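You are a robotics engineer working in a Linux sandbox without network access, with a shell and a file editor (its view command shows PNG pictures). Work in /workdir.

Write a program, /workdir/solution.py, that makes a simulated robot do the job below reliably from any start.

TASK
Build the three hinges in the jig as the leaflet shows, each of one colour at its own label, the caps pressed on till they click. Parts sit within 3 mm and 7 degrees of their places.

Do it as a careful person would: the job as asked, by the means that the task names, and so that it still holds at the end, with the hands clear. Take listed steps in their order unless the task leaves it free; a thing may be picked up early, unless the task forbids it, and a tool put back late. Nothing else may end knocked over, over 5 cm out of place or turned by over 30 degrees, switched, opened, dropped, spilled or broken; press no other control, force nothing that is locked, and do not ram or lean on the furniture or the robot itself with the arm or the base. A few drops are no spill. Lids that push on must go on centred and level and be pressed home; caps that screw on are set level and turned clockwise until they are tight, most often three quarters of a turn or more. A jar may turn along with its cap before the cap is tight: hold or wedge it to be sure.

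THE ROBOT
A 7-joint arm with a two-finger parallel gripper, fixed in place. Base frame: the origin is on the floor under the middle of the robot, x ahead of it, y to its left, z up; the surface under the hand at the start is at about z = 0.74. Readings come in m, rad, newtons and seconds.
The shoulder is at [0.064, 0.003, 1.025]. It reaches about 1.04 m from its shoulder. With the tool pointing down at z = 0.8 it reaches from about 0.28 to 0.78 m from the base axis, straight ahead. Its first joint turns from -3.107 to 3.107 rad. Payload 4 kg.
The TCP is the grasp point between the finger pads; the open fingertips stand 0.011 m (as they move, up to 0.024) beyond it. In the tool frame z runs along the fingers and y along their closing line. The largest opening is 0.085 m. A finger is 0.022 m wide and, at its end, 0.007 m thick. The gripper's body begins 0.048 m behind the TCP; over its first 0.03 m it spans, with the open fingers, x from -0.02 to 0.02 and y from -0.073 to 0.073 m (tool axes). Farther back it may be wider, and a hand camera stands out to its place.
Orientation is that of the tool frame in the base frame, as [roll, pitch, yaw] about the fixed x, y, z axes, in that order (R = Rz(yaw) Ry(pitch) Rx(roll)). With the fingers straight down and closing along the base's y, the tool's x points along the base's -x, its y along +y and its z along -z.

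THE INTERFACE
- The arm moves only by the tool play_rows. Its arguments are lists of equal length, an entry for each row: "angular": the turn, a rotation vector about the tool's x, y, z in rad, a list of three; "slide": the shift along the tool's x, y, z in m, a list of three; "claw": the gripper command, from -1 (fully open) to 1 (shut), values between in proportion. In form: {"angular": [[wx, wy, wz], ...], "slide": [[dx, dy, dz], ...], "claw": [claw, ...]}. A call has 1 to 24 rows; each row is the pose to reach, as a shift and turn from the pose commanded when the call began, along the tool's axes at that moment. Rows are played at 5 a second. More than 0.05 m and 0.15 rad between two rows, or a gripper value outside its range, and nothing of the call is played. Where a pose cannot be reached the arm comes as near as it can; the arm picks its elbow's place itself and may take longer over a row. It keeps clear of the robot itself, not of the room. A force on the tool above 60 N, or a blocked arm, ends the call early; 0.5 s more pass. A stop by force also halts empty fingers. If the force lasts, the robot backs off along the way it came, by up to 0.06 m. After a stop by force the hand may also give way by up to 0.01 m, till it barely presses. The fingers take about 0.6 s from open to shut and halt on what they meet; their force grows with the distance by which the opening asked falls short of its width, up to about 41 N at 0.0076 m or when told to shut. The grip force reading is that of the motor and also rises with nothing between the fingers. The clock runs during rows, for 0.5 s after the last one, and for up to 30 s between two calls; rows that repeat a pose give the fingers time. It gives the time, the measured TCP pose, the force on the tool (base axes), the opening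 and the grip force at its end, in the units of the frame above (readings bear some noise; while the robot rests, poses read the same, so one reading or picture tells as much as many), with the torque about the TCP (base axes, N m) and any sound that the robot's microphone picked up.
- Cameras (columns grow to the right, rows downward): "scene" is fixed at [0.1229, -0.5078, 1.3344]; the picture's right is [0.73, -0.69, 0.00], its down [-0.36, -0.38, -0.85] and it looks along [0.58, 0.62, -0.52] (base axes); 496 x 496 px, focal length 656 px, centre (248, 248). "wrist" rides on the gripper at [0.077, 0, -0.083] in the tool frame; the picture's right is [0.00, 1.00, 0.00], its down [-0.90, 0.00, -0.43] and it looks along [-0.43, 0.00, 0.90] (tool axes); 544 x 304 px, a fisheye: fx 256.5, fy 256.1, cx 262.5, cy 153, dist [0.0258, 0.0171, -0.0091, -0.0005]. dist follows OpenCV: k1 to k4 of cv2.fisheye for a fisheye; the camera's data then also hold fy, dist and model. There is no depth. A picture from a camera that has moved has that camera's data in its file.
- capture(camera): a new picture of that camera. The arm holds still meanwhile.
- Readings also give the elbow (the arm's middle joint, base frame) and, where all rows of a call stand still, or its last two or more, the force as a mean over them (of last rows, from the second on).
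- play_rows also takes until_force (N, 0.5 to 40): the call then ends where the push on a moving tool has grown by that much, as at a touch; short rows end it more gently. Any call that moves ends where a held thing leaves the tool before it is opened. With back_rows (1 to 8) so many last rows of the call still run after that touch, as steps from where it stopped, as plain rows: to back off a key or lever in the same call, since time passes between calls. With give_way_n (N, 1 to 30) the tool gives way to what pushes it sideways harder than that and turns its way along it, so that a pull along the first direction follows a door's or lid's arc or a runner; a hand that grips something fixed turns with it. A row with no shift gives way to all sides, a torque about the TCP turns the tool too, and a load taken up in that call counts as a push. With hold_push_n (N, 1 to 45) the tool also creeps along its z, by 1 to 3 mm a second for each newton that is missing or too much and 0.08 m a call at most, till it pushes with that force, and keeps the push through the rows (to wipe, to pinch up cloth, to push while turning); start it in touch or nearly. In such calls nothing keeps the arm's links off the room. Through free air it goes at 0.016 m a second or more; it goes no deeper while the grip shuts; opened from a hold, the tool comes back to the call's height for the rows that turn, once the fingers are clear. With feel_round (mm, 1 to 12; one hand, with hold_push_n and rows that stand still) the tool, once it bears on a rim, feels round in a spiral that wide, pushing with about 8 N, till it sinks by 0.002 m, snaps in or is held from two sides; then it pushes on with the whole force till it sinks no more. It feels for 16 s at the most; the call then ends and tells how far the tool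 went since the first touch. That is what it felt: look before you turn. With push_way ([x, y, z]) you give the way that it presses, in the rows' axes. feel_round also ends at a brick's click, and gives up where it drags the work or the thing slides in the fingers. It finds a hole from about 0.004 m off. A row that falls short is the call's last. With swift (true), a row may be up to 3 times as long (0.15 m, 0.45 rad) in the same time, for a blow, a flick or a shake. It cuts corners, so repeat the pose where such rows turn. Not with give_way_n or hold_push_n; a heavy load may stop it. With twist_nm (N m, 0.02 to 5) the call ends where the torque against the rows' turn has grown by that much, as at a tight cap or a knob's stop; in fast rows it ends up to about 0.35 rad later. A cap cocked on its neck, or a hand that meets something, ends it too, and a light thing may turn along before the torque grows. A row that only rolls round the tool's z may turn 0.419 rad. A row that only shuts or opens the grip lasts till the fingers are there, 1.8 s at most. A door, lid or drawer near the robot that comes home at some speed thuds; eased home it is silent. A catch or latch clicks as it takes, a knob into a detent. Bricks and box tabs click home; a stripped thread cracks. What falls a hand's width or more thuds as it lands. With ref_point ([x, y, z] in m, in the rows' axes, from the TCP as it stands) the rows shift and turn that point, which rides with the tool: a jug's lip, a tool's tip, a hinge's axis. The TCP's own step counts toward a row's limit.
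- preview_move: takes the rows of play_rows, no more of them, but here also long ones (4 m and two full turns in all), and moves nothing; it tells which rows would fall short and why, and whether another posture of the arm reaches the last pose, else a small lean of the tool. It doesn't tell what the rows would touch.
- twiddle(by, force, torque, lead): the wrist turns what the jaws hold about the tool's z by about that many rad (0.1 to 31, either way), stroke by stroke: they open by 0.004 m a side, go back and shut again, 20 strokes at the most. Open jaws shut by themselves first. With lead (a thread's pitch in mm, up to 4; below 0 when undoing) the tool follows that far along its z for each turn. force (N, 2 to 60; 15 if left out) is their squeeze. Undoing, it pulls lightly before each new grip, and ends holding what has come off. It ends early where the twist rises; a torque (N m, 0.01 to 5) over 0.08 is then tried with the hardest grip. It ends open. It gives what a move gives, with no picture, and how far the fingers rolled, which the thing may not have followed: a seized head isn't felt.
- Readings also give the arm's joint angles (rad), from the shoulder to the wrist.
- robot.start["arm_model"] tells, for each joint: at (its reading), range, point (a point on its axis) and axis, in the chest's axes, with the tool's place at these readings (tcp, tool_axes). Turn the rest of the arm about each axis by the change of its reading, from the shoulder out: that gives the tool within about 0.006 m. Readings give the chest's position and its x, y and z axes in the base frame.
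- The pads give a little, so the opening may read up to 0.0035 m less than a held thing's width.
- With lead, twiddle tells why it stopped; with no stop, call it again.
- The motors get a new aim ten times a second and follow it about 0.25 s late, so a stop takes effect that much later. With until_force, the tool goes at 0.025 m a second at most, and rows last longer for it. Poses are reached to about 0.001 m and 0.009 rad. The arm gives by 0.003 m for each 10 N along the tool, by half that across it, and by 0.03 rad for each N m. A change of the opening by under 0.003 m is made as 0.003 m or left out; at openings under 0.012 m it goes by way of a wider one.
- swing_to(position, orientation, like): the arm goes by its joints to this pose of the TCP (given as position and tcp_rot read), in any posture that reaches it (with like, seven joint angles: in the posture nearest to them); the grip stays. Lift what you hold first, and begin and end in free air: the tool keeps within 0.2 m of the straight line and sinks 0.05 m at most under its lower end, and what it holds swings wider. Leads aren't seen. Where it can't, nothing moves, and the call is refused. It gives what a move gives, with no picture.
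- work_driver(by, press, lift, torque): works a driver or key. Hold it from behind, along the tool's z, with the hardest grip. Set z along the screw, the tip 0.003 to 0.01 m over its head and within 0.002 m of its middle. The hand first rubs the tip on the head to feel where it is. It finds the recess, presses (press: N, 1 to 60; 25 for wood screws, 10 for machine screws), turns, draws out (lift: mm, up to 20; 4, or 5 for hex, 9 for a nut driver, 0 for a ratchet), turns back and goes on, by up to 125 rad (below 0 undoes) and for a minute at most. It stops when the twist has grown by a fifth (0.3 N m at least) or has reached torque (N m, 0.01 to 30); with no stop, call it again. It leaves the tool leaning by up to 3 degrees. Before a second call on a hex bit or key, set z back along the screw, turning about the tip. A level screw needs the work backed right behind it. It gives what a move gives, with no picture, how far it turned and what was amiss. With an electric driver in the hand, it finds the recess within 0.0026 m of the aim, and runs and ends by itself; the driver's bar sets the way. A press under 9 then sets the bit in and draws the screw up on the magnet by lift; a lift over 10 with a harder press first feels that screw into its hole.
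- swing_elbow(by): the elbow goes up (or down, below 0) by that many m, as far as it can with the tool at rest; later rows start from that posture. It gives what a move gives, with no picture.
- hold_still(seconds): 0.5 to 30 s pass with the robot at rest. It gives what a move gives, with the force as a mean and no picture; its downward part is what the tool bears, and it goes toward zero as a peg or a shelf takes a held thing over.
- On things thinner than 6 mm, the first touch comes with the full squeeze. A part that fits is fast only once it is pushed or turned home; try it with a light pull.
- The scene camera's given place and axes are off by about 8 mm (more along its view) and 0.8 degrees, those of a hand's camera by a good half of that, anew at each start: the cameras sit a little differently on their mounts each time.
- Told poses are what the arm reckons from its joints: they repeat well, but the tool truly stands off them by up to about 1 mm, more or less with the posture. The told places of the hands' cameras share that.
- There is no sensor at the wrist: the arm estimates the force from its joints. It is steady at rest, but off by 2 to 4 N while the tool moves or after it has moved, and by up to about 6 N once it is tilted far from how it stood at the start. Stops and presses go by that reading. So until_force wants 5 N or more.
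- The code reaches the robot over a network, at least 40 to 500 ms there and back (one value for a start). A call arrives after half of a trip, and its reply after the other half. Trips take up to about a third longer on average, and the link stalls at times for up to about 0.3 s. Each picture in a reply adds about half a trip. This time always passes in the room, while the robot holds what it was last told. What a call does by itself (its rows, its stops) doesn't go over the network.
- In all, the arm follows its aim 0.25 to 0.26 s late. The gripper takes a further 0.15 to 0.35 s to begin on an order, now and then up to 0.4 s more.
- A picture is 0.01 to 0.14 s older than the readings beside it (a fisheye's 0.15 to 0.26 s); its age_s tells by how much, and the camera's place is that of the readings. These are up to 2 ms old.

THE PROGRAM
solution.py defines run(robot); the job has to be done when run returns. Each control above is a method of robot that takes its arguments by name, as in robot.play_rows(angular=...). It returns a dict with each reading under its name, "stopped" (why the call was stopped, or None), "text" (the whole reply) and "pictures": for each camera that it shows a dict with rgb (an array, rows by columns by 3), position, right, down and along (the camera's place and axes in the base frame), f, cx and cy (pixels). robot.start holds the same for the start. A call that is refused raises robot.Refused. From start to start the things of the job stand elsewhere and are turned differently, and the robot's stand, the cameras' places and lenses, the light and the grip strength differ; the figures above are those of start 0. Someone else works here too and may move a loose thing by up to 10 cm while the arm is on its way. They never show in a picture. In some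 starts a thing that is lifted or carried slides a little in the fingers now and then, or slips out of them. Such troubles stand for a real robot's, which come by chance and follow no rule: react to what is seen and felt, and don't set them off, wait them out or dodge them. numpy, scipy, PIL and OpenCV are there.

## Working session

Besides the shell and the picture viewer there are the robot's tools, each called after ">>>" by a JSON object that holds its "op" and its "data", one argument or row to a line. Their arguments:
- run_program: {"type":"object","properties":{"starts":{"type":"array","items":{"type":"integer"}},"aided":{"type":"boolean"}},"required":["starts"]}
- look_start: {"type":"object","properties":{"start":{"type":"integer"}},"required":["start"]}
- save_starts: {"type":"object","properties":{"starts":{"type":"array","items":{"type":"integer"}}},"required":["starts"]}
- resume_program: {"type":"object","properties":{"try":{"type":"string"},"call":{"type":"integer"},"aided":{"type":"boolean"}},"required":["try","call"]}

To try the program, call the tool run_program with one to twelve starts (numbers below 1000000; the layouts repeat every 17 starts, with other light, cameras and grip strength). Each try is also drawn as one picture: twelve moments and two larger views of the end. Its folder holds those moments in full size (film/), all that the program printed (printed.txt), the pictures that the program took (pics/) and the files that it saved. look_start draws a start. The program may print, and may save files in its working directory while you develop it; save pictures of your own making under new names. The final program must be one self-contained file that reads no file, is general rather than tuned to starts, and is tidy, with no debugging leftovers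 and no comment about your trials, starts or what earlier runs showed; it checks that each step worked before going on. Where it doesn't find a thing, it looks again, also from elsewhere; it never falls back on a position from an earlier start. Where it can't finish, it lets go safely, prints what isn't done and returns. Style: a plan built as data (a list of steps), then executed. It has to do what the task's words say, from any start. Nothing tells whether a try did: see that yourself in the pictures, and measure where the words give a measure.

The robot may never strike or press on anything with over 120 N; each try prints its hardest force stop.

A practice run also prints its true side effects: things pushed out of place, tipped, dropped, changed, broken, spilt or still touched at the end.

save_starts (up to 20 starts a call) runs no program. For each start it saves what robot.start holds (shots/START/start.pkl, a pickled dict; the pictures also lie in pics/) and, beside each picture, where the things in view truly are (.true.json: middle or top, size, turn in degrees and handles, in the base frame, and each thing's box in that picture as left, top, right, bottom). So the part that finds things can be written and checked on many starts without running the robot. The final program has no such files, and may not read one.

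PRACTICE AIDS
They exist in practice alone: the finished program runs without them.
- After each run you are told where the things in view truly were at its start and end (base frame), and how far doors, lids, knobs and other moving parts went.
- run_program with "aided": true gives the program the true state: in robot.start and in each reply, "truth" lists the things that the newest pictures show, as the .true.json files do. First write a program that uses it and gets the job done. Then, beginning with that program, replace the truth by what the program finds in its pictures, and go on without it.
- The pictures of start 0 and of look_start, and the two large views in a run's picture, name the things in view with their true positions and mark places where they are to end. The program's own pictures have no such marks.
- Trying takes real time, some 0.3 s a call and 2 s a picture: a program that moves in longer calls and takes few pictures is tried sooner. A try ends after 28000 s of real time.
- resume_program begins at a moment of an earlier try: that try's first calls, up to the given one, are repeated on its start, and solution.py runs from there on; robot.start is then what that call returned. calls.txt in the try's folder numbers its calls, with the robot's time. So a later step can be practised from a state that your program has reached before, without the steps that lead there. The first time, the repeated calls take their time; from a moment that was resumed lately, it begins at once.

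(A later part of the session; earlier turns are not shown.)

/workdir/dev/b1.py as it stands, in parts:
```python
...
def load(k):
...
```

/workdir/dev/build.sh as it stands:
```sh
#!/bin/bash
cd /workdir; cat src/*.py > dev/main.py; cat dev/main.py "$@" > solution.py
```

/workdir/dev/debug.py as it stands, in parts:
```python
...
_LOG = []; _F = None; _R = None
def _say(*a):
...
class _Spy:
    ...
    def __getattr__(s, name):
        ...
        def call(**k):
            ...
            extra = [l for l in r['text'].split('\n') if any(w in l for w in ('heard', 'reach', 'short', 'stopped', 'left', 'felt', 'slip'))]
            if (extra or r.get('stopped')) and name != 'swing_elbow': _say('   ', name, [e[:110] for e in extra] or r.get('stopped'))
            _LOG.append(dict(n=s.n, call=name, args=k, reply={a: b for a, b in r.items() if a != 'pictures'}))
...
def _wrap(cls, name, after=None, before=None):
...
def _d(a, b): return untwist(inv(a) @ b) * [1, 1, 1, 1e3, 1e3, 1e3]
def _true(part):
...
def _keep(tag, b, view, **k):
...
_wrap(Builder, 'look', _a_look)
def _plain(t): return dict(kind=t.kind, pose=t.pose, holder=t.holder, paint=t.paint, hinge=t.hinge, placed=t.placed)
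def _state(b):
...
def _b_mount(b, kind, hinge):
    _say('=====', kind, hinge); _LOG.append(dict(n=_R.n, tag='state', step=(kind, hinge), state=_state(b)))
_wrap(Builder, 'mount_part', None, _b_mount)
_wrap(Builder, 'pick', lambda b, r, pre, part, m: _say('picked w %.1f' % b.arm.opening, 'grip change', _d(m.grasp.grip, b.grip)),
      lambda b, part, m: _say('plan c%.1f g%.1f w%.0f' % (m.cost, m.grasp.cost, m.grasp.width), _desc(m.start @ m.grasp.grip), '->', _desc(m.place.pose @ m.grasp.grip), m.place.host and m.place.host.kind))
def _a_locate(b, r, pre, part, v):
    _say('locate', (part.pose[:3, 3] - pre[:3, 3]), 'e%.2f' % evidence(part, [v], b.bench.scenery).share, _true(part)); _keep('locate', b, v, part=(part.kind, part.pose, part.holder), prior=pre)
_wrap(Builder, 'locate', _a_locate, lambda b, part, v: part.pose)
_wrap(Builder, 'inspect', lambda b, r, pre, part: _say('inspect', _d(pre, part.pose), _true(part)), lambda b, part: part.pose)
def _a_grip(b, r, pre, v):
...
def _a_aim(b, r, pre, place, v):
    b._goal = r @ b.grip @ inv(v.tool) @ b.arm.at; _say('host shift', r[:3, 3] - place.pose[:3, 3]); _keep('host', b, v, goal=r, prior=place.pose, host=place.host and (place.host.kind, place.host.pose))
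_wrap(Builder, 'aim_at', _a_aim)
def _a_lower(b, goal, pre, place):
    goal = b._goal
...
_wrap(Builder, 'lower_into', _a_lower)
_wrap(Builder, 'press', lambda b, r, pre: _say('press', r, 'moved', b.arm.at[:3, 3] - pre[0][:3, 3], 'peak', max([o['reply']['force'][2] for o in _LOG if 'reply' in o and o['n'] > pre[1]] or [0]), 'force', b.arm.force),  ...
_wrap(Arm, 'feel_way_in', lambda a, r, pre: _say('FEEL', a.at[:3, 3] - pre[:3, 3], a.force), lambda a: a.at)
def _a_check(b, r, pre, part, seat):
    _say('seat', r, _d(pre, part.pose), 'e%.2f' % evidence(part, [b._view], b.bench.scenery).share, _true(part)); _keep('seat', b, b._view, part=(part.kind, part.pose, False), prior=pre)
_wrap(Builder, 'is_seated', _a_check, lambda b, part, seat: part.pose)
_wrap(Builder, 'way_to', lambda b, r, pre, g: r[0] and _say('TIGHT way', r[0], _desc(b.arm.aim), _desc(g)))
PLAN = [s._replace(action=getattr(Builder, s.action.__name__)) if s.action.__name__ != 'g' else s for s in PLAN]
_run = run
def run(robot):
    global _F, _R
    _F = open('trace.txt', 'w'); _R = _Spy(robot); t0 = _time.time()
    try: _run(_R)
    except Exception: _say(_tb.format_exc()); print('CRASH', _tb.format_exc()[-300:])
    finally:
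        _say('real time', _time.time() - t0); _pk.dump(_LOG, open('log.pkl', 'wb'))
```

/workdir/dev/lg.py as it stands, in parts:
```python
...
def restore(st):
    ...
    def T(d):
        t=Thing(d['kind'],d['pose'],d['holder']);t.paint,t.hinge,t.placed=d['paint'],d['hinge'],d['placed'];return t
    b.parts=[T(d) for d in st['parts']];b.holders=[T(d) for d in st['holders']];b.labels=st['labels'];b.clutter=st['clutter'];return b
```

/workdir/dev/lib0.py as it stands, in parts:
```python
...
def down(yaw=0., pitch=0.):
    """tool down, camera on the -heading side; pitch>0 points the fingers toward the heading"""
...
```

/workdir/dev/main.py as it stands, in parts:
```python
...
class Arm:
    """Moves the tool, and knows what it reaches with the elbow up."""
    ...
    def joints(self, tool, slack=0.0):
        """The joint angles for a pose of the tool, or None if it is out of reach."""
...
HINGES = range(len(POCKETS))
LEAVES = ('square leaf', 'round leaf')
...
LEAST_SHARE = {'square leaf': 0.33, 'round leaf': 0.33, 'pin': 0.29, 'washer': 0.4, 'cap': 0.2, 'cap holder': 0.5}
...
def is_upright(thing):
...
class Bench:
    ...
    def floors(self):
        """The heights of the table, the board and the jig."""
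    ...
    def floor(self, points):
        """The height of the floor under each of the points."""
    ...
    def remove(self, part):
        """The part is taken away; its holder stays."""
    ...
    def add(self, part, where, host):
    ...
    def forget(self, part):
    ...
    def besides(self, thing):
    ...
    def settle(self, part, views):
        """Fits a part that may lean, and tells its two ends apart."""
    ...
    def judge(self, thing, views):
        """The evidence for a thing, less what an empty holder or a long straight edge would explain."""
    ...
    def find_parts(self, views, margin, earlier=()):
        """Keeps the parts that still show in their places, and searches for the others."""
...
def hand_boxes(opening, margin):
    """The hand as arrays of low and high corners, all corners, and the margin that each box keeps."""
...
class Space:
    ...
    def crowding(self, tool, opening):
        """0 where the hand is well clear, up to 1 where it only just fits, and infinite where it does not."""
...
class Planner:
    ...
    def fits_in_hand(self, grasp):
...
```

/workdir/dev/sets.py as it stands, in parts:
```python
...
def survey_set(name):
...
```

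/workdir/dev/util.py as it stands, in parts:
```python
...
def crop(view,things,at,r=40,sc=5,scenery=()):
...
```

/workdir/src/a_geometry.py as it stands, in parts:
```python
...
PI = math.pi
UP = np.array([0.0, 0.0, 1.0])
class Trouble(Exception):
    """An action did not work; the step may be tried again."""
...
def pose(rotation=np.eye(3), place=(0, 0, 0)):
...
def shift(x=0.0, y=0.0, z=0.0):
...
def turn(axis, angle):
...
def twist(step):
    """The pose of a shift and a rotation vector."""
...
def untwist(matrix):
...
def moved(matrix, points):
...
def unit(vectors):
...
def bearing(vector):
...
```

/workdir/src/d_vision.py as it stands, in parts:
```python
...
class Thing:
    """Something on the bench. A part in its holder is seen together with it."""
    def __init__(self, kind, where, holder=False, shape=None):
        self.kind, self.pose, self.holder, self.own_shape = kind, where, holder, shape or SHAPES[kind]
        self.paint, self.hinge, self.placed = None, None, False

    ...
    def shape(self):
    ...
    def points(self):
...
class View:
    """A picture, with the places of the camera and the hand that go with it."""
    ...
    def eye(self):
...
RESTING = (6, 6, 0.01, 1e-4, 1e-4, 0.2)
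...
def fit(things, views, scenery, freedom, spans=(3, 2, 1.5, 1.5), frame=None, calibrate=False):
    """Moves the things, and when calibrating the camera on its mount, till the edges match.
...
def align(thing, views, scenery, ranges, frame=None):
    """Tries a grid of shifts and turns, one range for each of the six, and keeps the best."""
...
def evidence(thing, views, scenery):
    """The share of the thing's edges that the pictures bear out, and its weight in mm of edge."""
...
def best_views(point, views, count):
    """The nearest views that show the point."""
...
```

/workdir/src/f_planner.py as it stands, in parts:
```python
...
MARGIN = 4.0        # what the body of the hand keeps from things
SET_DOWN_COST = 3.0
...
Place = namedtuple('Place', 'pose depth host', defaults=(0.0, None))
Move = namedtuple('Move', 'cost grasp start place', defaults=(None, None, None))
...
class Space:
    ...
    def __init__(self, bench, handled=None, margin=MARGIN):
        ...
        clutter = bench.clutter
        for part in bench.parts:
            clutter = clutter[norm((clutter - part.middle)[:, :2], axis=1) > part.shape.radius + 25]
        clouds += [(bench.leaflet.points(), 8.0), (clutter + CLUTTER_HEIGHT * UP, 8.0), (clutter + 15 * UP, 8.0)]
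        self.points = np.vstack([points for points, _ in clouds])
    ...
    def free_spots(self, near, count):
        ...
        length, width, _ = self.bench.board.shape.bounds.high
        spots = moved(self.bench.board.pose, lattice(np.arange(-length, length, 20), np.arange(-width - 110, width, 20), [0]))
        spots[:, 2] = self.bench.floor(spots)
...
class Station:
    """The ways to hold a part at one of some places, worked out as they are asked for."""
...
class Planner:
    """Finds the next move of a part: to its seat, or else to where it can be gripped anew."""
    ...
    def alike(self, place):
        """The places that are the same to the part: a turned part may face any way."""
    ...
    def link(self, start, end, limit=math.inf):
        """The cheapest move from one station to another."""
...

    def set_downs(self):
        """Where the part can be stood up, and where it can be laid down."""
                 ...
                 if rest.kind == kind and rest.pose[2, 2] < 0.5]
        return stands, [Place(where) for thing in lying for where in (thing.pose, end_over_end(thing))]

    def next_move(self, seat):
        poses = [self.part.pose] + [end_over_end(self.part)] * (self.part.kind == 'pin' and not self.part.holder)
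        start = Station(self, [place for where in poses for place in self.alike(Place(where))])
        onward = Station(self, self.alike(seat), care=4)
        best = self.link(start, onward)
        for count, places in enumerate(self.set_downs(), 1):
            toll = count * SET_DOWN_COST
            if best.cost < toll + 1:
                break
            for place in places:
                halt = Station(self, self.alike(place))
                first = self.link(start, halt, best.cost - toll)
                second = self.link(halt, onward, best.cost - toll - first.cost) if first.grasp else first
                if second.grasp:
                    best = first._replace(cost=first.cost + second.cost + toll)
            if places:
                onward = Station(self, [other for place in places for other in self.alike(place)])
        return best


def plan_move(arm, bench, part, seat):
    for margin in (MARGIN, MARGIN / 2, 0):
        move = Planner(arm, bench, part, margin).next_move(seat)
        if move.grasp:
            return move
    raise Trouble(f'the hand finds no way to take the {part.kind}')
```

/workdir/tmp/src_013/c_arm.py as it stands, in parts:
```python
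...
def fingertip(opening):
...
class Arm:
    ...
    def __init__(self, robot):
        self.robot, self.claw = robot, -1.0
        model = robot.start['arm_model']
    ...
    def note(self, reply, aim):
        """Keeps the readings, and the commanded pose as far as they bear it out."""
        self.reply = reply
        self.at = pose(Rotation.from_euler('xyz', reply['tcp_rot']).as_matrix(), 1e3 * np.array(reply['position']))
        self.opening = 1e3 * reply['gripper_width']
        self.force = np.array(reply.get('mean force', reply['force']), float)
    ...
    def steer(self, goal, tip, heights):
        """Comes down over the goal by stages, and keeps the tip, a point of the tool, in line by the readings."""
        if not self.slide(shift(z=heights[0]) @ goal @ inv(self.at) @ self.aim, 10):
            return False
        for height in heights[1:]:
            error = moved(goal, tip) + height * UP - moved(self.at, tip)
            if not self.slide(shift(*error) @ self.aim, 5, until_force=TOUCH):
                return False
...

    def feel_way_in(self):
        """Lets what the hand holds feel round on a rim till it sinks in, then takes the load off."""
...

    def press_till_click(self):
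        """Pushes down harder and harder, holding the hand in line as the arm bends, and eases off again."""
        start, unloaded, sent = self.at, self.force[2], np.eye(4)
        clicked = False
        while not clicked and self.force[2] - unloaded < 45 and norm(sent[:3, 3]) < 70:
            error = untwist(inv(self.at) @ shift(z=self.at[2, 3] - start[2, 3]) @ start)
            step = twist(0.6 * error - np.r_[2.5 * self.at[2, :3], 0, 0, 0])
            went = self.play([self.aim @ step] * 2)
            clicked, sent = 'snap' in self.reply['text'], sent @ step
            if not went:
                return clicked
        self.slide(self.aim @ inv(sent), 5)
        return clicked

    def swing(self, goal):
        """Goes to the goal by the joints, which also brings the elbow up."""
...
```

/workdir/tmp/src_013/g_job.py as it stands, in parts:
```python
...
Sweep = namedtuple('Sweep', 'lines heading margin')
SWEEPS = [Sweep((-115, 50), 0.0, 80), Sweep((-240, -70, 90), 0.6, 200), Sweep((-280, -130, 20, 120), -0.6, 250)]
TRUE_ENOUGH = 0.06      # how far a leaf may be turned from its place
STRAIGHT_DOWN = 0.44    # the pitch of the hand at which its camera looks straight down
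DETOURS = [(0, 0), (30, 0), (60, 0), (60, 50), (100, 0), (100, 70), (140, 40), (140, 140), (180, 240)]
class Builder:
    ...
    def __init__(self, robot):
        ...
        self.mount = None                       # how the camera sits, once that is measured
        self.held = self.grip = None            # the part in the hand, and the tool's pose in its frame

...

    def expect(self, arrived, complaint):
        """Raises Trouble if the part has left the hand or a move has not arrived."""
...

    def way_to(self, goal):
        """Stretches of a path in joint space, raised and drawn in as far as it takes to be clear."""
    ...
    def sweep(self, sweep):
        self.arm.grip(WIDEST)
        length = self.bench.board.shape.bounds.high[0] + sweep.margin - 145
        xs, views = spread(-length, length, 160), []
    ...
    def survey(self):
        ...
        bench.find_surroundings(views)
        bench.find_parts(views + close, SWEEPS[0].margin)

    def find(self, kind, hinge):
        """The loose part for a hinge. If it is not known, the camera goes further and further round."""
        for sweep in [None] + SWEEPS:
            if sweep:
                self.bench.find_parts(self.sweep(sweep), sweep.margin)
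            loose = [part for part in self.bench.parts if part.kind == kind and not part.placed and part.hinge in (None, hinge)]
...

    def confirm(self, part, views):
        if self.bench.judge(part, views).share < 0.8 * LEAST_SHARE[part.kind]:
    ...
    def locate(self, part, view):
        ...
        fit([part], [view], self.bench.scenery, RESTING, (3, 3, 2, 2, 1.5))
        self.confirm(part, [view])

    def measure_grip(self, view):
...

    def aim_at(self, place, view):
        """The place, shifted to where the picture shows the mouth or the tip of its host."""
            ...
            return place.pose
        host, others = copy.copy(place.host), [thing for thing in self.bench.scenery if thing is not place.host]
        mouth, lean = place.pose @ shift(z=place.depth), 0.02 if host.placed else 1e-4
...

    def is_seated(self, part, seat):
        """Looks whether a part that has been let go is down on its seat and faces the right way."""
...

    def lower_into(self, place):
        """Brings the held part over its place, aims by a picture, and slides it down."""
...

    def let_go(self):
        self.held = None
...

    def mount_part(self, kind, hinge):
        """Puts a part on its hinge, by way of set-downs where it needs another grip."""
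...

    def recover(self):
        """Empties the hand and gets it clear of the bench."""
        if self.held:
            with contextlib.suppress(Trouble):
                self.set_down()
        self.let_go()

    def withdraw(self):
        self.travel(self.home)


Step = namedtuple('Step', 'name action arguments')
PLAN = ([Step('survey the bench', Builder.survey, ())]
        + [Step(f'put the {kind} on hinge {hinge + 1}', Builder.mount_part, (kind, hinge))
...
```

```bash
cd /workdir && python - <<'E'
def sub(f,a,b,n=1):
    s=open(f).read(); assert s.count(a)>=1,(f,a); open(f,'w').write(s.replace(a,b,n))
def between(f,a,z,new):
    s=open(f).read(); i=s.index(a); j=s.index(z,i) if z else len(s); open(f,'w').write(s[:i]+new+s[j:])
p='src/f_planner.py'
between(p,'    def next_move(self, seat):',None,'''    def next_move(self, seat):
        """A part that stands heads for its seat; a fallen one is stood up first."""
        poses = [self.part.pose] + [end_over_end(self.part)] * (self.part.kind == 'pin' and not self.part.holder)
        start = Station(self, [place for where in poses for place in self.alike(Place(where))])
        goals, *detours = [[seat]] * is_upright(self.part) + self.set_downs()
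        onward = Station(self, [other for place in goals for other in self.alike(place)], 4 if goals == [seat] else 1)
        best = self.link(start, onward) if goals else Move(math.inf)
        for count, places in enumerate(filter(None, detours), 1):
            toll = count * SET_DOWN_COST
            if best.cost < toll + 1:
                break
            for place in places:
                halt = Station(self, self.alike(place))
                first = self.link(start, halt, best.cost - toll)
                second = self.link(halt, onward, best.cost - toll - first.cost) if first.grasp else first
                if second.grasp:
                    best = first._replace(cost=first.cost + second.cost + toll)
            onward = Station(self, [other for place in places for other in self.alike(place)])
        return best


def plan_move(arm, bench, part, seat=None):
    for margin in (MARGIN, MARGIN / 2, 0):
        move = Planner(arm, bench, part, margin).next_move(seat)
        if move.grasp:
            return move
    raise Trouble(f'the hand finds no way to take the {part.kind}')
''')
sub(p,'''        goals, *detours = [[seat]] * is_upright(self.part) + self.set_downs()
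        onward = Station(self, [other for place in goals for other in self.alike(place)], 4 if goals == [seat] else 1)
        best = self.link(start, onward) if goals else Move(math.inf)
        for count, places in enumerate(filter(None, detours), 1):
''','''        stands = is_upright(self.part)
        goals, *detours = filter(None, [[seat]] * stands + self.set_downs())
        onward = Station(self, [other for place in goals for other in self.alike(place)], care=4 if stands else 1)
        best = self.link(start, onward)
        for count, places in enumerate(detours, 1):
''')
sub(p,"return stands, [Place(where) for thing in lying for where in (thing.pose, end_over_end(thing))]","return [stands, [Place(where) for thing in lying for where in (thing.pose, end_over_end(thing))]]")
sub(p,"np.arange(-width - 110, width, 20)","np.arange(-width - 70, width, 20)")

a='src/c_arm.py'
between(a,'    def feel_way_in','    def press_till_click','')
sub(a,"self.robot, self.claw = robot, -1.0","self.robot, self.claw, self.clicks = robot, -1.0, 0")
sub(a,"        self.reply = reply\n","        self.reply = reply\n        self.clicks += 'snap' in reply.get('text', '')\n")
between(a,'    def press_till_click','    def swing','''    def press_till_click(self):
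        """Pushes down harder and harder, holding the hand in line as the arm bends, and eases off again."""
        start, unloaded, clicks, sent = self.at, self.force[2], self.clicks, np.eye(4)
        while self.clicks == clicks and self.force[2] - unloaded < 45 and norm(sent[:3, 3]) < 70:
            error = untwist(inv(self.at) @ shift(z=self.at[2, 3] - start[2, 3]) @ start)
            step = twist(0.6 * error - np.r_[2.5 * self.at[2, :3], 0, 0, 0])
            if not self.play([self.aim @ step] * 2):
                return
            sent = sent @ step
        self.slide(self.aim @ inv(sent), 5)

''')
sub(a,"            if not self.slide(shift(*error) @ self.aim, 5, until_force=TOUCH):","            if not self.slide(shift(*error) @ self.aim, 3, until_force=TOUCH):")
sub(a,"""        if not self.slide(shift(z=heights[0]) @ goal @ inv(self.at) @ self.aim, 10):
            return False
""","""        if not self.slide(shift(z=heights[0]) @ goal @ inv(self.at) @ self.aim, 10):
            return False
""")

j='src/g_job.py'
sub(j,"Sweep((-115, 50), 0.0, 80)","Sweep((-130, 50), 0.0, 110)")
sub(j,"length = self.bench.board.shape.bounds.high[0] + sweep.margin - 145","length = self.bench.board.shape.bounds.high[0] + sweep.margin - 175")
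sub(j,"STRAIGHT_DOWN = 0.44","TAPS = 5                # how often the part is tapped on a rim before the camera looks again\nSTRAIGHT_DOWN = 0.44")
sub(j,"        self.held = self.grip = None ","        self.first_views = []                   # the bench as it was at the start\n        self.held = self.grip = None ")
sub(j,"        bench.find_parts(views + close, SWEEPS[0].margin)\n","""        bench.find_parts(views + close, SWEEPS[0].margin)
        if not any(map(bench.lacks, SEATS)):
            self.first_views = views
""")
sub(j,"                self.bench.find_parts(self.sweep(sweep), sweep.margin)","                earlier = self.first_views if sweep is not SWEEPS[-1] else []\n                self.bench.find_parts(self.sweep(sweep), sweep.margin, earlier)")
between(j,'    def expect(','    def way_to','''    def check_hold(self):
        if self.held and self.arm.opening < 4:
            kind, self.held = self.held.kind, None
            raise Trouble(f'the {kind} slipped out of the hand')

    def expect(self, arrived, complaint):
        """Raises Trouble if the part has left the hand or a move has not arrived."""
        if self.held and not arrived:
            self.arm.rest()
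        self.check_hold()
        if not arrived:
            raise Trouble(complaint)

''')
between(j,'    def confirm(','    def aim_at','''    def confirm(self, part, views, strictness=1.0):
        if self.bench.judge(part, views).share < strictness * LEAST_SHARE[part.kind]:
            self.bench.forget(part)
            raise Trouble(f'the {part.kind} is not where it should be')

    def inspect(self, part):
        """Takes a close look at a part from above and from two sides."""
        side = bearing(part.pose[:3, 1 if abs(part.pose[2, 2]) > 0.7 else 2])
        views = [view for heading, pitch in ((self.outward, STRAIGHT_DOWN), (side, -0.25), (side + PI, -0.25))
                 for view in self.look_at(part.middle, 175, heading, pitch)]
        self.bench.settle(part, views)
        self.confirm(part, views)

    def locate(self, part, view):
        if part.kind != 'cap' or is_upright(part):
            align(part, [view], self.bench.scenery, (4, 4, 0, 0, 0, 0.09 * (part.kind in LEAVES)))
            fit([part], [view], self.bench.scenery, RESTING, (3, 3, 2, 2, 1.5))
        self.confirm(part, [view], 0.8)

    def measure_grip(self, view):
        """Sees how the part sits between the fingers: nearly as it was taken, unless it has clearly slipped."""
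        view = View(view.picture, self.mount, self.arm.opening, 0.3)
        kept, slipped = self.carried(view.tool), self.carried(view.tool)
        pads = view.tool @ shift(z=fingertip(self.arm.opening) - 5)
        pivot = 0.18 * (kept.shape.radius > 20)      # the tilt of a short part does not show
        swivel = 0.27 * (kept.kind in LEAVES)
        align(slipped, [view], [], (0, 0, 9, 0, pivot, swivel), pads)
        fit([slipped], [view], [], (1, 0.5, 3, 0.01, 0.006 + pivot / 2, 0.02 + swivel / 2), (4, 3, 2, 2, 1.5), pads)
        fit([kept], [view], [], (0.6, 0.4, 0.2, 0.005, 0.006, 0.02), (3, 2, 2, 1.5), pads)
        has_slipped = evidence(slipped, [view], []).share > evidence(kept, [view], []).share + 0.12
        self.grip = inv((slipped if has_slipped else kept).pose) @ view.tool

''')
sub(j,"host, others = copy.copy(place.host), [thing for thing in self.bench.scenery if thing is not place.host]","host, others = copy.copy(place.host), self.bench.besides(place.host)")
sub(j,"def is_seated(self, part, seat):","def is_seated(self, part):")
sub(j,"""        self.confirm(part, [view])
        if error[2]""","""        self.confirm(part, [view], 0.45)
        if error[2]""")
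between(j,'    def lower_into','    def let_go','''    def aim_over(self, place):
        """Brings the held part near its place, and returns the tool's pose that will seat it."""
        tool = place.pose @ self.grip
        aside = unit(tool[:3, 0] * (1, 1, 0)) * -14 + unit(tool[:3, 1] * (1, 1, 0)) * 10
        self.travel(shift(*aside + (place.depth + 18) * UP) @ tool)
        view = self.look()
        self.measure_grip(view)
        return self.aim_at(place, view) @ self.grip @ inv(view.tool) @ self.arm.at

    def lower_into(self, place):
        """Slides the held part down. Where it meets a rim, it taps on along a spiral."""
        arm, spiral = self.arm, itertools.count(1)
        for _ in range(4):
            goal, foot = self.aim_over(place), inv(self.grip)[:3, 3]
            heights = place.depth + np.array([14, 9, 5, 2])
            for k in [0, *itertools.islice(spiral, TAPS - 1)]:
                aside = turn('z', bearing(goal[:3, 0]))[:3, :2] @ (0.7 * math.cos(2.4 * k), 0.45 * math.sin(2.4 * k))
                if arm.steer(shift(*aside * math.sqrt(k)) @ goal, foot, heights):
                    arm.slide(shift(z=-place.depth - 3) @ arm.aim, 2, until_force=TOUCH)
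                self.check_hold()
                left = (moved(arm.at, foot) - moved(goal, foot))[2]
                if not place.host or left < max(0.55 * place.depth, 3):
                    return
                heights = max(left, place.depth) + np.array([4, 2])
            self.expect(arm.rise(12), f'the {self.held.kind} is stuck')
        raise Trouble(f'the {self.held.kind} does not go in')

''')
between(j,'    def mount_part','    def set_down','''    def carry(self, part, seat=None):
        """Moves a part one stage on its way, and tells whether that has brought it home."""
        if not is_upright(part) or not part.trusted:
            self.inspect(part)
        move, clicks = plan_move(self.arm, self.bench, part, seat), self.arm.clicks
        self.pick(part, move)
        self.lower_into(move.place)
        on_hinge = bool(seat) and move.place.host is seat.host
        if on_hinge and part.kind == 'cap' and self.arm.clicks == clicks:
            self.arm.press_till_click()
        self.let_go()
        self.bench.add(part, shift(z=-SEATS[part.kind].drop * on_hinge) @ move.place.pose, move.place.host)
        return on_hinge and (self.arm.clicks > clicks if part.kind == 'cap' else self.is_seated(part))

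    def stand_up_fallen(self):
        """Fallen parts are easier to get at while the jig is empty. What fails now is tried again in its turn."""
        for part in [part for part in self.bench.parts if not is_upright(part)]:
            try:
                for _ in range(2):
                    if not is_upright(part):
                        self.carry(part)
            except Trouble as trouble:
                print(f'left for later: {trouble}')
                self.recover()

    def mount_part(self, kind, hinge):
        """Puts a part on its hinge, by way of set-downs where it needs another grip."""
        for _ in range(5):
            part = self.find(kind, hinge)
            part.hinge = hinge
            if self.carry(part, self.seat(kind, hinge)):
                part.placed = True
                return
        raise Trouble(f'the {kind} could not be brought home')

''')
between(j,'    def recover','Step = ','''    def recover(self):
        """Empties the hand and gets it clear of the bench."""
        with contextlib.suppress(Trouble, self.robot.Refused):
            if self.held:
                self.set_down()
        self.let_go()

    def withdraw(self):
        self.travel(self.home)


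''')
between(j,'PLAN = (',None,'''PLAN = [
    Step('survey the bench', Builder.survey, ()),
    Step('stand fallen parts up', Builder.stand_up_fallen, ()),
    *[Step(f'put the {kind} on hinge {hinge + 1}', Builder.mount_part, (kind, hinge))
      for kind in SEATS for hinge in HINGES],
    Step('take the hand away', Builder.withdraw, ()),
]
ATTEMPTS = 6


def run(robot):
    builder = Builder(robot)
    for index, step in enumerate(PLAN):
        for _ in range(ATTEMPTS):
            try:
                step.action(builder, *step.arguments)
                break
            except (Trouble, robot.Refused) as trouble:
                print(f'{step.name}: {trouble}')
                builder.recover()
        else:
            print('Not done:', '; '.join(step.name for step in PLAN[index:]))
            return
    print('The three hinges are built.')
''')
sub('src/d_vision.py',"self.paint, self.hinge, self.placed = None, None, False","self.paint, self.hinge, self.placed, self.trusted = None, None, False, False")
sub(j,"        if not any(map(bench.lacks, SEATS)):","        for part in bench.parts:\n            part.trusted = True\n        if not any(map(bench.lacks, SEATS)):")
sub(j,"""        self.bench.settle(part, views)
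        self.confirm(part, views)
""","""        self.bench.settle(part, views)
        self.confirm(part, views)
        part.trusted = True
""")
sub(j,"        if not is_upright(part) or not part.trusted:","        if not is_upright(part) or not (part.trusted or part.holder):")
d='dev/debug.py'
sub(d,"_wrap(Builder, 'press', lambda b, r, pre: _say('press', r, 'moved', b.arm.at[:3, 3] - pre[0][:3, 3], 'peak', max([o['reply']['force'][2] for o in _LOG if 'reply' in o and o['n'] > pre[1]] or [0]), 'force', b.arm.force), lambda b: (b.arm.at, _R.n))",
 "_wrap(Arm, 'press_till_click', lambda a, r, pre: _say('press', a.clicks, 'moved', a.at[:3, 3] - pre[0][:3, 3], 'peak', max([o['reply']['force'][2] for o in _LOG if 'reply' in o and o['n'] > pre[1]] or [0]), 'force', a.force), lambda a: (a.at, _R.n))")
sub(d,"_wrap(Arm, 'feel_way_in', lambda a, r, pre: _say('FEEL', a.at[:3, 3] - pre[:3, 3], a.force), lambda a: a.at)\n","")
sub(d,"def _a_check(b, r, pre, part, seat):","def _a_check(b, r, pre, part):")
sub(d,"lambda b, part, seat: part.pose)","lambda b, part: part.pose)")
sub(d,"_wrap(Builder, 'mount_part', None, _b_mount)","_wrap(Builder, 'mount_part', None, _b_mount)\n_wrap(Builder, 'stand_up_fallen', None, lambda b: _b_mount(b, 'fallen', -1))\n_wrap(Builder, 'carry')")
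sub(d,"_wrap(Builder, 'inspect', lambda b, r, pre, part: _say('inspect', _d(pre, part.pose), _true(part)), lambda b, part: part.pose)",
"""_wrap(Builder, 'inspect')
def _a_settle(n, r, pre, part, views):
    o = Thing(part.kind, end_over_end(part))
    _say('inspect', part.kind, 'flip' * bool(pre[:3, 2] @ part.pose[:3, 2] < 0), 'e%.2f' % n.judge(part, views).share, 'w %.0f/%.0f' % (evidence(part, views, n.besides(part)).weight, evidence(o, views, n.besides(part)).weight), _true(part))
    _LOG.append(dict(n=_R.n, tag='settle', prior=pre, part=(part.kind, part.pose), views=len(views)))
_wrap(Bench, 'settle', _a_settle, lambda n, part, views: part.pose)""")
sub(d,"'e%.2f' % evidence(part, [v], b.bench.scenery).share, _true(part)); _keep('locate'","'e%.2f' % b.bench.judge(part, [v]).share, _true(part)); _keep('locate'")
sub(d,"placed=t.placed)","placed=t.placed, trusted=t.trusted)")
sub(d,"""            if (extra or r.get('stopped')) and name != 'swing_elbow': _say('   ', name, [e[:110] for e in extra] or r.get('stopped'))""",
"""            if (extra or r.get('stopped')) and name != 'swing_elbow': _say('   ', 'touch' if 'changed by as much' in r['text'] else [e[:90] for e in extra] or r.get('stopped'), (1e3 * np.array(r.get('position', 0))).round(1))""")
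sub(d,"""def _a_lower(b, goal, pre, place):""","""def _a_lower(b, goal, pre, place):""")
sub(d,"b._goal = r @ b.grip @ inv(v.tool) @ b.arm.at; _say('host shift', r[:3, 3] - place.pose[:3, 3]);","b._goal = r @ b.grip @ inv(v.tool) @ b.arm.at; _say('host shift', r[:3, 3] - place.pose[:3, 3], 'goal', b._goal[:3, 3]);")
E
bash dev/build.sh dev/debug.py; cat dev/p1.py; sed -n 1,400p src/g_job.py | grep -n "expect(True" 
```

```text
from b1 import *
class R:
    def __init__(s,k): s.start=pickle.load(open('shots/%d/start.pkl'%(k%17),'rb'))
SE={'square leaf':(shift(),12),'pin':(shift(z=14),22),'washer':(shift(z=39.5),27.5),'round leaf':(shift(z=41)@turn('z',PI),26),'cap':(shift(z=70.3),6.7)}
def desc(T):
    z=T[:3,2];p=math.degrees(math.atan2(T[2,0],-T[2,2]));return 'r%.0f p%.0f h%.0f'%(norm(T[:2,3]),p,math.degrees(bearing(T[:3,0])))
for k in map(int,sys.argv[1:]):
    b=pickle.load(open('tmp/B%d.pkl'%k,'rb'));a=Arm(R(k));print('==',k,k%17)
    for kind,(S,dep) in SE.items():
        for h in HINGES:
            p=[p for p in b.parts if p.kind==kind and not p.placed and p.hinge in (h,None)][0]
            for n in range(4):
                t0=time.time();seat=Place(b.jig.pose@POCKETS[h]@S,dep,b.jig)
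                try: m=Planner(a,b,p).next_move(seat)
                except Trouble as e: print('  FAIL',kind,h,e,p.middle);p.pose=seat.pose;p.placed=True;p.holder=False;break
                fin=m.place.host is b.jig
                if m.cost>2.2 or not fin or time.time()-t0>3: print('  ',kind,h,'c%.1f g%.1f w%.0f'%(m.cost,m.grasp.cost,m.grasp.width),desc(m.start@m.grasp.grip),'->',desc(m.place.pose@m.grasp.grip),'seat' if fin else 'stand' if m.place.pose[2,2]>.9 else 'bed','%.1fs'%(time.time()-t0))
                if p.holder: b.holders.append(Thing(kind+' holder',p.pose));p.holder=False
                p.pose=m.place.pose
                if fin: p.placed=True;break
                if m.place.host: b.holders.remove(m.place.host);p.holder=True
```

```bash
cd /workdir/dev && sed -i "s/t.paint,t.hinge,t.placed=d\['paint'\],d\['hinge'\],d\['placed'\]/t.paint,t.hinge,t.placed,t.trusted=d['paint'],d['hinge'],d['placed'],d.get('trusted',True)/" lg.py && cat > p1.py <<'E'
from sets import *
class R:
    def __init__(s,k): s.start=pickle.load(open('/workdir/shots/%d/start.pkl'%(k%17),'rb'));s.Refused=KeyError
def desc(T):
    z=T[:3,2];p=math.degrees(math.atan2(T[2,0],-T[2,2]));return 'r%.0f p%.0f h%.0f'%(norm(T[:2,3]),p,math.degrees(bearing(T[:3,0])))
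def step(B,p,seat):
    t0=time.time();b=B.bench
    for margin in (4,2,0):
        m=Planner(B.arm,b,p,margin).next_move(seat)
        if m.grasp: break
    else: print('  FAIL',p.kind,p.middle);return None
    fin=bool(seat) and m.place.host is seat.host
    if m.cost>2.5 or not fin or margin<4: print('  ',p.kind,'m%d c%.1f g%.1f w%.0f'%(margin,m.cost,m.grasp.cost,m.grasp.width),desc(m.start@m.grasp.grip),'->',desc(m.place.pose@m.grasp.grip),'seat' if fin else 'stand' if m.place.pose[2,2]>.9 else 'bed','%.1fs'%(time.time()-t0),flush=True)
    b.remove(p);b.add(p,shift(z=-SEATS[p.kind].drop*fin)@m.place.pose,m.place.host);return fin
if __name__=='__main__':
  for name in sys.argv[1:]:
    B=Builder(R(int(name[9:])));b=B.bench=pickle.load(open('/workdir/tmp/B_%s.pkl'%name,'rb'));print('==',name,int(name[9:])%17)
    for p in [p for p in b.parts if not is_upright(p)]:
        for _ in range(2):
            if not is_upright(p) and step(B,p,None) is None: break
    for kind in SEATS:
        for h in HINGES:
            p=min([p for p in b.parts if p.kind==kind and not p.placed and p.hinge in (h,None)],key=lambda p:p.hinge is None);p.hinge=h;seat=B.seat(kind,h)
            for n in range(4):
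                r=step(B,p,seat)
                if r is None: p.pose=seat.pose;p.holder=False
                if r is not False: p.placed=True;break
E
(python p1.py 010_start{17,21,22,23} > ../tmp/o1 2>&1 & python p1.py 010_start{24,30,31,33} 013_start4; wait; cat ../tmp/o1)
```

```text
== 010_start24 7
== 010_start17 0
Traceback (most recent call last):
  File "/workdir/dev/p1.py", line 20, in <module>
    if not is_upright(p) and step(B,p,None) is None: break
                             ~~~~^^^^^^^^^^
  File "/workdir/dev/p1.py", line 9, in step
    m=Planner(B.arm,b,p,margin).next_move(seat)
  File "/workdir/dev/main.py", line 1255, in next_move
    goals, *detours = filter(None, [[seat]] * stands + self.set_downs())
                                   ~~~~~~~~~^~~~~~~~
TypeError: can't multiply sequence by non-int of type 'numpy.bool'Traceback (most recent call last):
  File "/workdir/dev/p1.py", line 20, in <module>
    if not is_upright(p) and step(B,p,None) is None: break
                             ~~~~^^^^^^^^^^
  File "/workdir/dev/p1.py", line 9, in step
    m=Planner(B.arm,b,p,margin).next_move(seat)
  File "/workdir/dev/main.py", line 1255, in next_move
    goals, *detours = filter(None, [[seat]] * stands + self.set_downs())
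                                   ~~~~~~~~~^~~~~~~~
TypeError: can't multiply sequence by non-int of type 'numpy.bool'
```

```bash
cd /workdir && sed -i 's/goals, \*detours = filter(None, \[\[seat\]\] \* stands + self.set_downs())/goals, *detours = filter(None, [[seat] if stands else [], *self.set_downs()])/' src/f_planner.py && bash dev/build.sh dev/debug.py && cd dev && (python p1.py 010_start{17,21,22,23} > ../tmp/o1 2>&1 & python p1.py 010_start{24,30,31,33} 013_start4; wait; cat ../tmp/o1)
```

```text
== 010_start24 7
   square leaf m4 c6.0 g3.2 w54 r551 p-33 h179 -> r548 p57 h-82 stand 0.5s
   cap m4 c3.3 g1.3 w18 r625 p45 h81 -> r605 p-49 h-135 stand 0.3s
== 010_start30 13
   square leaf m4 c0.5 g0.4 w18 r547 p0 h2 -> r519 p-16 h30 stand 0.1s
   round leaf m4 c3.7 g2.8 w48 r854 p16 h-27 -> r687 p16 h-10 seat 0.5s
== 010_start31 14
   cap m4 c4.0 g1.3 w18 r655 p45 h-69 -> r616 p-49 h-165 stand 1.0s
== 010_start33 16
   square leaf m4 c4.9 g3.2 w54 r531 p-33 h-73 -> r591 p57 h-52 stand 0.4s
   cap m4 c3.6 g1.3 w18 r593 p45 h-81 -> r558 p-49 h-135 stand 0.3s
== 013_start4 4
  FAIL round leaf [ 303.87 -858.63  746.61]
   cap m4 c6.0 g0.5 w18 r720 p4 h-49 -> r518 p12 h-150 bed 4.3s
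   cap m4 c2.4 g0.8 w18 r522 p53 h30 -> r668 p-33 h-180 stand 0.3s
   square leaf m4 c2.5 g1.4 w54 r738 p16 h-137 -> r785 p16 h-30 seat 0.7s
  FAIL round leaf [ 303.87 -858.63  746.61]
   round leaf m4 c4.7 g0.4 w18 r783 p-25 h45 -> r525 p-25 h-30 stand 2.2s
== 010_start17 0
   cap m4 c3.0 g1.3 w18 r598 p45 h-95 -> r588 p-49 h-120 stand 0.3s
== 010_start21 4
  FAIL round leaf [ 304.5  -858.23  746.52]
   cap m4 c6.0 g0.5 w18 r720 p4 h-49 -> r519 p12 h-150 bed 4.3s
   cap m4 c2.4 g0.8 w18 r523 p53 h30 -> r668 p-33 h-180 stand 0.3s
   square leaf m4 c2.5 g1.4 w54 r738 p16 h-137 -> r784 p16 h-30 seat 0.7s
  FAIL round leaf [ 304.5  -858.23  746.52]
   round leaf m4 c4.6 g0.4 w18 r783 p-25 h45 -> r528 p-25 h-90 stand 2.2s
== 010_start22 5
   square leaf m4 c5.8 g3.2 w54 r539 p-33 h-153 -> r547 p57 h-22 stand 0.3s
   cap m4 c5.9 g0.5 w18 r744 p4 h43 -> r551 p12 h-60 bed 3.2s
   cap m4 c2.2 g0.8 w18 r553 p-45 h-60 -> r698 p41 h120 stand 0.2s
   round leaf m4 c3.0 g0.7 w18 r898 p33 h53 -> r753 p33 h-48 seat 0.2s
   round leaf m4 c5.4 g1.3 w18 r825 p-25 h146 -> r557 p-25 h28 stand 1.8s
== 010_start23 6
   round leaf m4 c12.6 g3.2 w48 r817 p25 h4 -> r538 p25 h-120 bed 0.8s
   round leaf m4 c4.9 g3.2 w48 r540 p-41 h-120 -> r511 p49 h70 stand 0.4s
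```

```bash
cd /workdir/dev && cat p3.py; cat > y11.py <<'E'
from p1 import *
ims=[]
for name in ('013_start4','010_start23'):
    b=pickle.load(open('/workdir/tmp/B_%s.pkl'%name,'rb'));_,V=survey_set(name);a=Arm(R(int(name[9:])))
    p=[p for p in b.parts if p.kind=='round leaf' and not is_upright(p)][0]
    Bi=inv(b.board.pose);print(name,'shoulder',a.shoulder,a.links,'in board',moved(Bi,a.shoulder),'half',b.board.shape.bounds.high)
    print('leaf',(Bi@p.pose).round(2),'mid',moved(Bi,p.middle),'leaflet',untwist(Bi@b.leaflet.pose),'jig',untwist(Bi@b.jig.pose))
    ims.append(np.hstack([crop(v,[p],p.middle,130,2) for v in best_views(p.middle,V,3)]))
cv2.imwrite('/workdir/tmp/a.png',np.vstack(ims)[...,::-1])
E
python y11.py
```

```text
from b1 import *
class R:
    def __init__(s,k): s.start=pickle.load(open('shots/%d/start.pkl'%(k%17),'rb'))
k=21;b=pickle.load(open('tmp/B%d.pkl'%k,'rb'));a=Arm(R(k))
p=[p for p in b.parts if p.kind=='round leaf' and p.hinge==0][0]
P=Planner(a,b,p);st=Station(P,[Place(p.pose)])
for i in np.where(st.bounds[:,0]<math.inf)[0]:
    g=P.grasps[i];T=p.pose@g.grip
    if a.joints(T,.2) is None or T[2,0]<0: continue
    lo,hi,c,m=hand_boxes(round(g.width,1));c=moved(T,c);fl=(c[:,2]-b.floor(c)).reshape(-1,8).min(1)
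    if fl[:2].min()<-1.5: continue
    pts=moved(inv(T),P.space.points);ex=np.maximum(lo-pts[:,None],pts[:,None]-hi);gp=(norm(np.maximum(ex,0),axis=2)+np.minimum(ex.max(2),0)-P.space.halos[:,None]).min(0)
    print('c%.1f'%g.cost,round(math.degrees(math.atan2(T[2,0],-T[2,2]))),'roll %.2f'%T[2,1],a.joints(T,.2)[3].round(2),fl.round(),gp.round())
013_start4 shoulder [  60.      0.21 1024.9 ] [np.float64(420.79423803381815), np.float64(314.44923833083647), np.float64(309.5000161550891)] in board [-162.67 -617.64  274.48] half [379. 139.   0.]
leaf [[  0.98   0.17   0.1  255.09]
 [  0.1    0.02  -0.99 178.43]
 [ -0.17   0.99  -0.    -1.2 ]
 [  0.     0.     0.     1.  ]] mid [272.18 162.09  -3.82] leaflet [-49.45 171.42 -10.    -0.49   0.01  -0.02] jig [57.98 39.43  0.    0.    0.    0.26]
010_start23 shoulder [  59.9    0.  1024.7] [np.float64(420.725539990146), np.float64(314.3845575087937), np.float64(309.5002584813137)] in board [  32.   -550.1   274.54] half [378. 138.   0.]
leaf [[ -0.98  -0.17  -0.07 288.35]
 [ -0.07  -0.01   1.   155.02]
 [ -0.17   0.99  -0.    -1.2 ]
 [  0.     0.     0.     1.  ]] mid [271.82 171.92  -3.82] leaflet [ 17.83 169.32 -10.    -0.43  -0.     0.02] jig [ 1.59 29.2   0.    0.    0.   -0.  ]
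```

View /workdir/tmp/a.png

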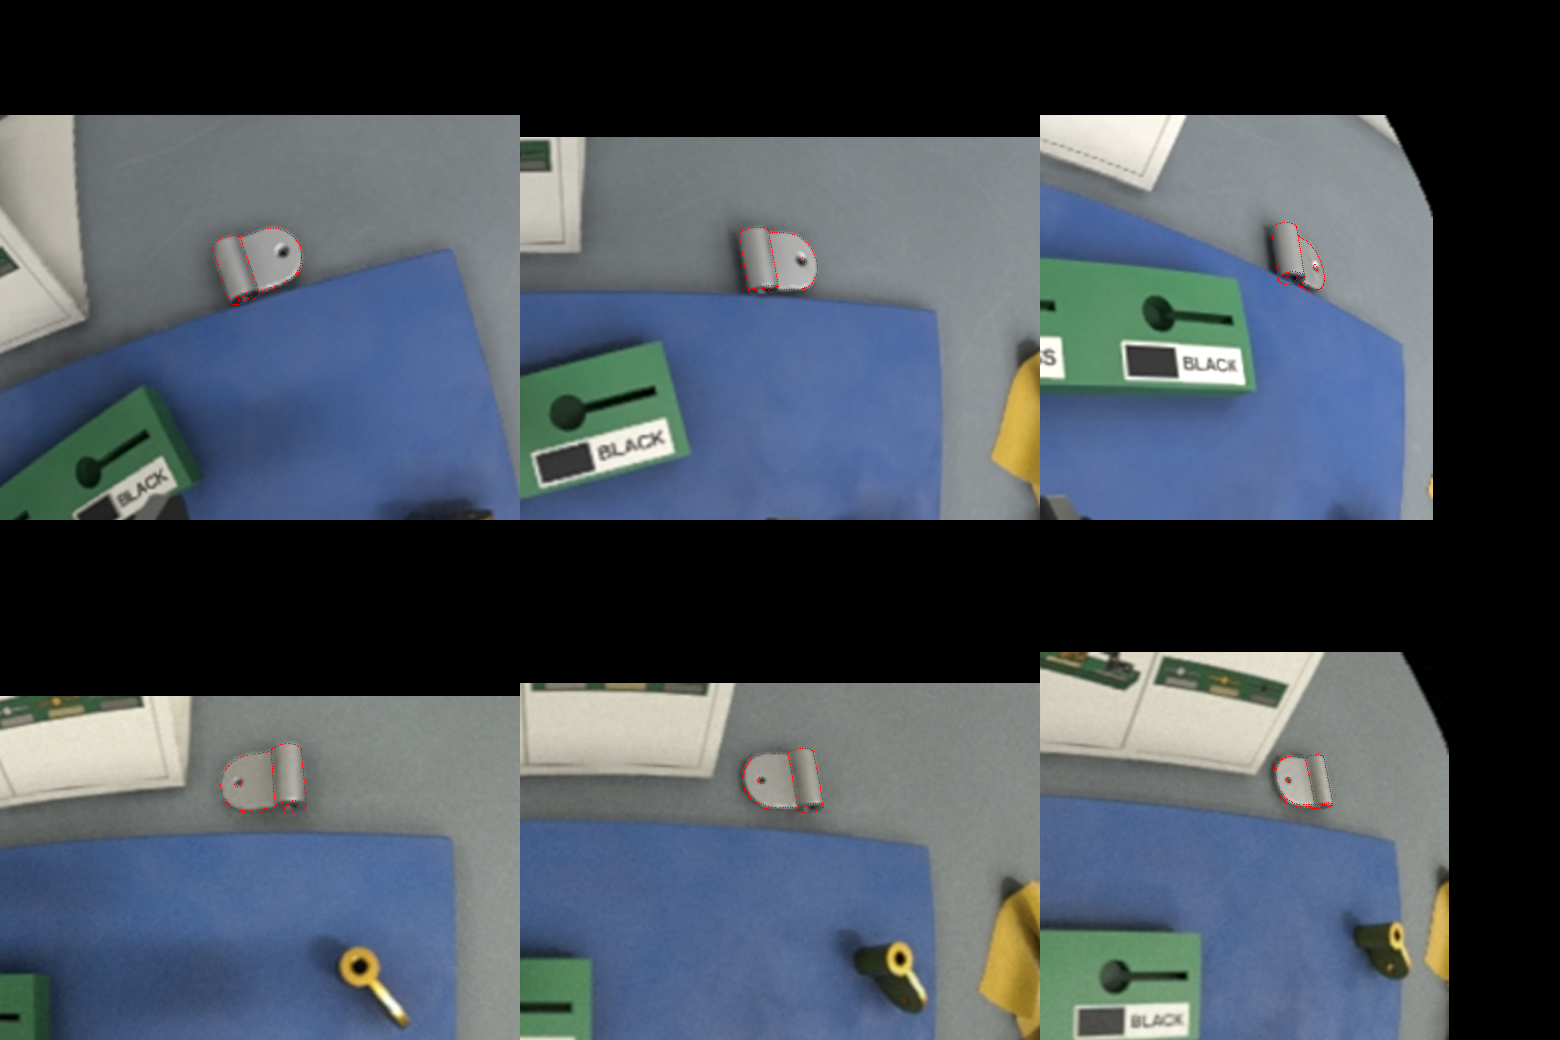

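```bash
cd /workdir/dev && cat > p3.py <<'E'
from p1 import *
name=sys.argv[1];b=pickle.load(open('/workdir/tmp/B_%s.pkl'%name,'rb'));a=Arm(R(int(name[9:])))
p=[p for p in b.parts if p.kind=='round leaf' and not is_upright(p)][0]
print('low',p.points()[:,2].min()-b.floors[0],p.pose[:3,3],p.pose[:3,2])
P=Planner(a,b,p,4);st=Station(P,[Place(p.pose)])
for i in np.where(st.bounds[:,0]<math.inf)[0]:
    g=P.grasps[i];T=p.pose@g.grip
    if a.joints(T,.2) is None or T[2,0]<0: continue
    lo,hi,c,m=hand_boxes(round(g.width+14,1),4);c=moved(T,c);fl=(c[:,2]-b.floor(c)).reshape(-1,8).min(1)
    if fl[:2].min()<-1.5: continue
    pts=moved(inv(T),P.space.points);ex=np.maximum(lo-pts[:,None],pts[:,None]-hi);gp=(norm(np.maximum(ex,0),axis=2)+np.minimum(ex.max(2),0)-P.space.halos[:,None]).min(0)
    c2=moved(T,hand_boxes(round(g.width,1),4)[2]);f2=(c2[:,2]-b.floor(c2))[:16].min()
    print('c%.1f w%.0f'%(g.cost,g.width),round(math.degrees(math.atan2(T[2,0],-T[2,2]))),'roll %.2f'%T[2,1],a.joints(T,.2)[[3,4,5]].round(2),'f%.1f'%f2,fl.round(),gp.round())
E
python p3.py 013_start4 | cut -c1-220
```

```text
low 0.05159758182173846 [ 327.5  -858.1   749.22] [-0.78  0.63 -0.  ]
c3.2 w48 57 roll -0.00 [ 0.67 -1.28  0.71] f0.1 [  2.   2.   1.  11.   5.   5.  20.  21.  85.   9. 116.  48.] [ 2.  6.  1.  3. 17.  9.  6. 21. 88.  2. 97. 13.]
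c2.7 w48 57 roll -0.00 [ 0.66 -1.28  0.71] f-1.0 [  1.   1.  -0.  10.   3.   3.  19.  20.  84.   8. 115.  47.] [ 2.  6. -1.  3. 15.  7.  6. 22. 87.  3. 96. 13.]
c2.5 w48 57 roll -0.00 [ 0.65 -1.27  0.71] f-2.3 [ -1.  -1.   9.   9.   2.   2.  18.  19.  83.   7. 113.  46.] [ 2.  6. -1.  3. 12.  4.  6. 22. 87.  5. 95. 13.]
c2.8 w48 49 roll -0.00 [ 0.54 -0.94  0.75] f-2.9 [ -1.  -1.   1.  11.   7.   7.  26.  32.  89.  23. 127.  66.] [  1.   5.   2.   3.  18.  11.   7.  33.  91.  18. 108.  32.]
c3.2 w48 49 roll -0.00 [ 0.53 -0.93  0.75] f0.1 [  2.   2.   4.  14.  10.  10.  29.  35.  92.  26. 130.  69.] [  5.   9.   3.   7.  18.  11.  10.  35.  93.  22. 111.  36.]
c2.7 w48 49 roll -0.00 [ 0.52 -0.92  0.75] f-1.2 [  1.   1.   3.  13.   8.   8.  27.  33.  91.  25. 128.  68.] [  5.   9.   2.   7.  16.   9.   9.  34.  92.  22. 110.  36.]
c2.5 w48 49 roll -0.00 [ 0.5  -0.92  0.76] f-2.9 [ -1.  -1.  11.  11.   7.   7.  26.  32.  89.  23. 127.  66.] [  5.   9.   2.   7.  13.   7.   8.  34.  90.  22. 108.  36.]
c2.8 w48 41 roll -0.00 [ 0.24 -0.61  0.94] f-2.5 [ -0.  -0.   4.  14.  12.  12.  34.  45.  95.  40. 138.  87.] [  3.   9.   4.   6.  19.  13.  14.  40.  94.  39. 120.  56.]
c3.2 w48 41 roll -0.00 [ 0.19 -0.59  0.96] f0.1 [  2.   2.  17.  17.  15.  15.  37.  48.  97.  42. 140.  89.] [  7.  13.   6.  10.  19.  15.  16.  42.  97.  43. 122.  60.]
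```

```bash
cd /workdir/dev && cat >> p3.py <<'E'
for i in np.where(st.bounds[:,0]<math.inf)[0]:
    g=P.grasps[i];T=p.pose@g.grip
    if a.joints(T) is None or not 45<math.degrees(math.atan2(T[2,0],-T[2,2]))<52 or g.cost<3.1: continue
    print('*',g.cost,st.best(i)[0],P.fits_in_hand(g),[P.space.crowding(shift(z=l)@T,o) for l,o in ((0,g.width),(0,g.width+14),(27,g.width+14),(55,g.width+14))],a.joints(shift(z=55)@T,1))
E
python p3.py 013_start4 | grep '^\*' | cut -c1-220
```

```text
* 3.1666666666666665 inf False [inf, inf, np.float64(0.0), np.float64(0.0)] [-1.5   1.33  0.    0.62 -0.93  0.76  1.38]
* 3.1666666666666665 1.1692315410911638 False [np.float64(0.0), np.float64(0.0), np.float64(0.0), np.float64(0.0)] [-1.49  1.34  0.    0.55 -0.88  0.79  1.3 ]
```

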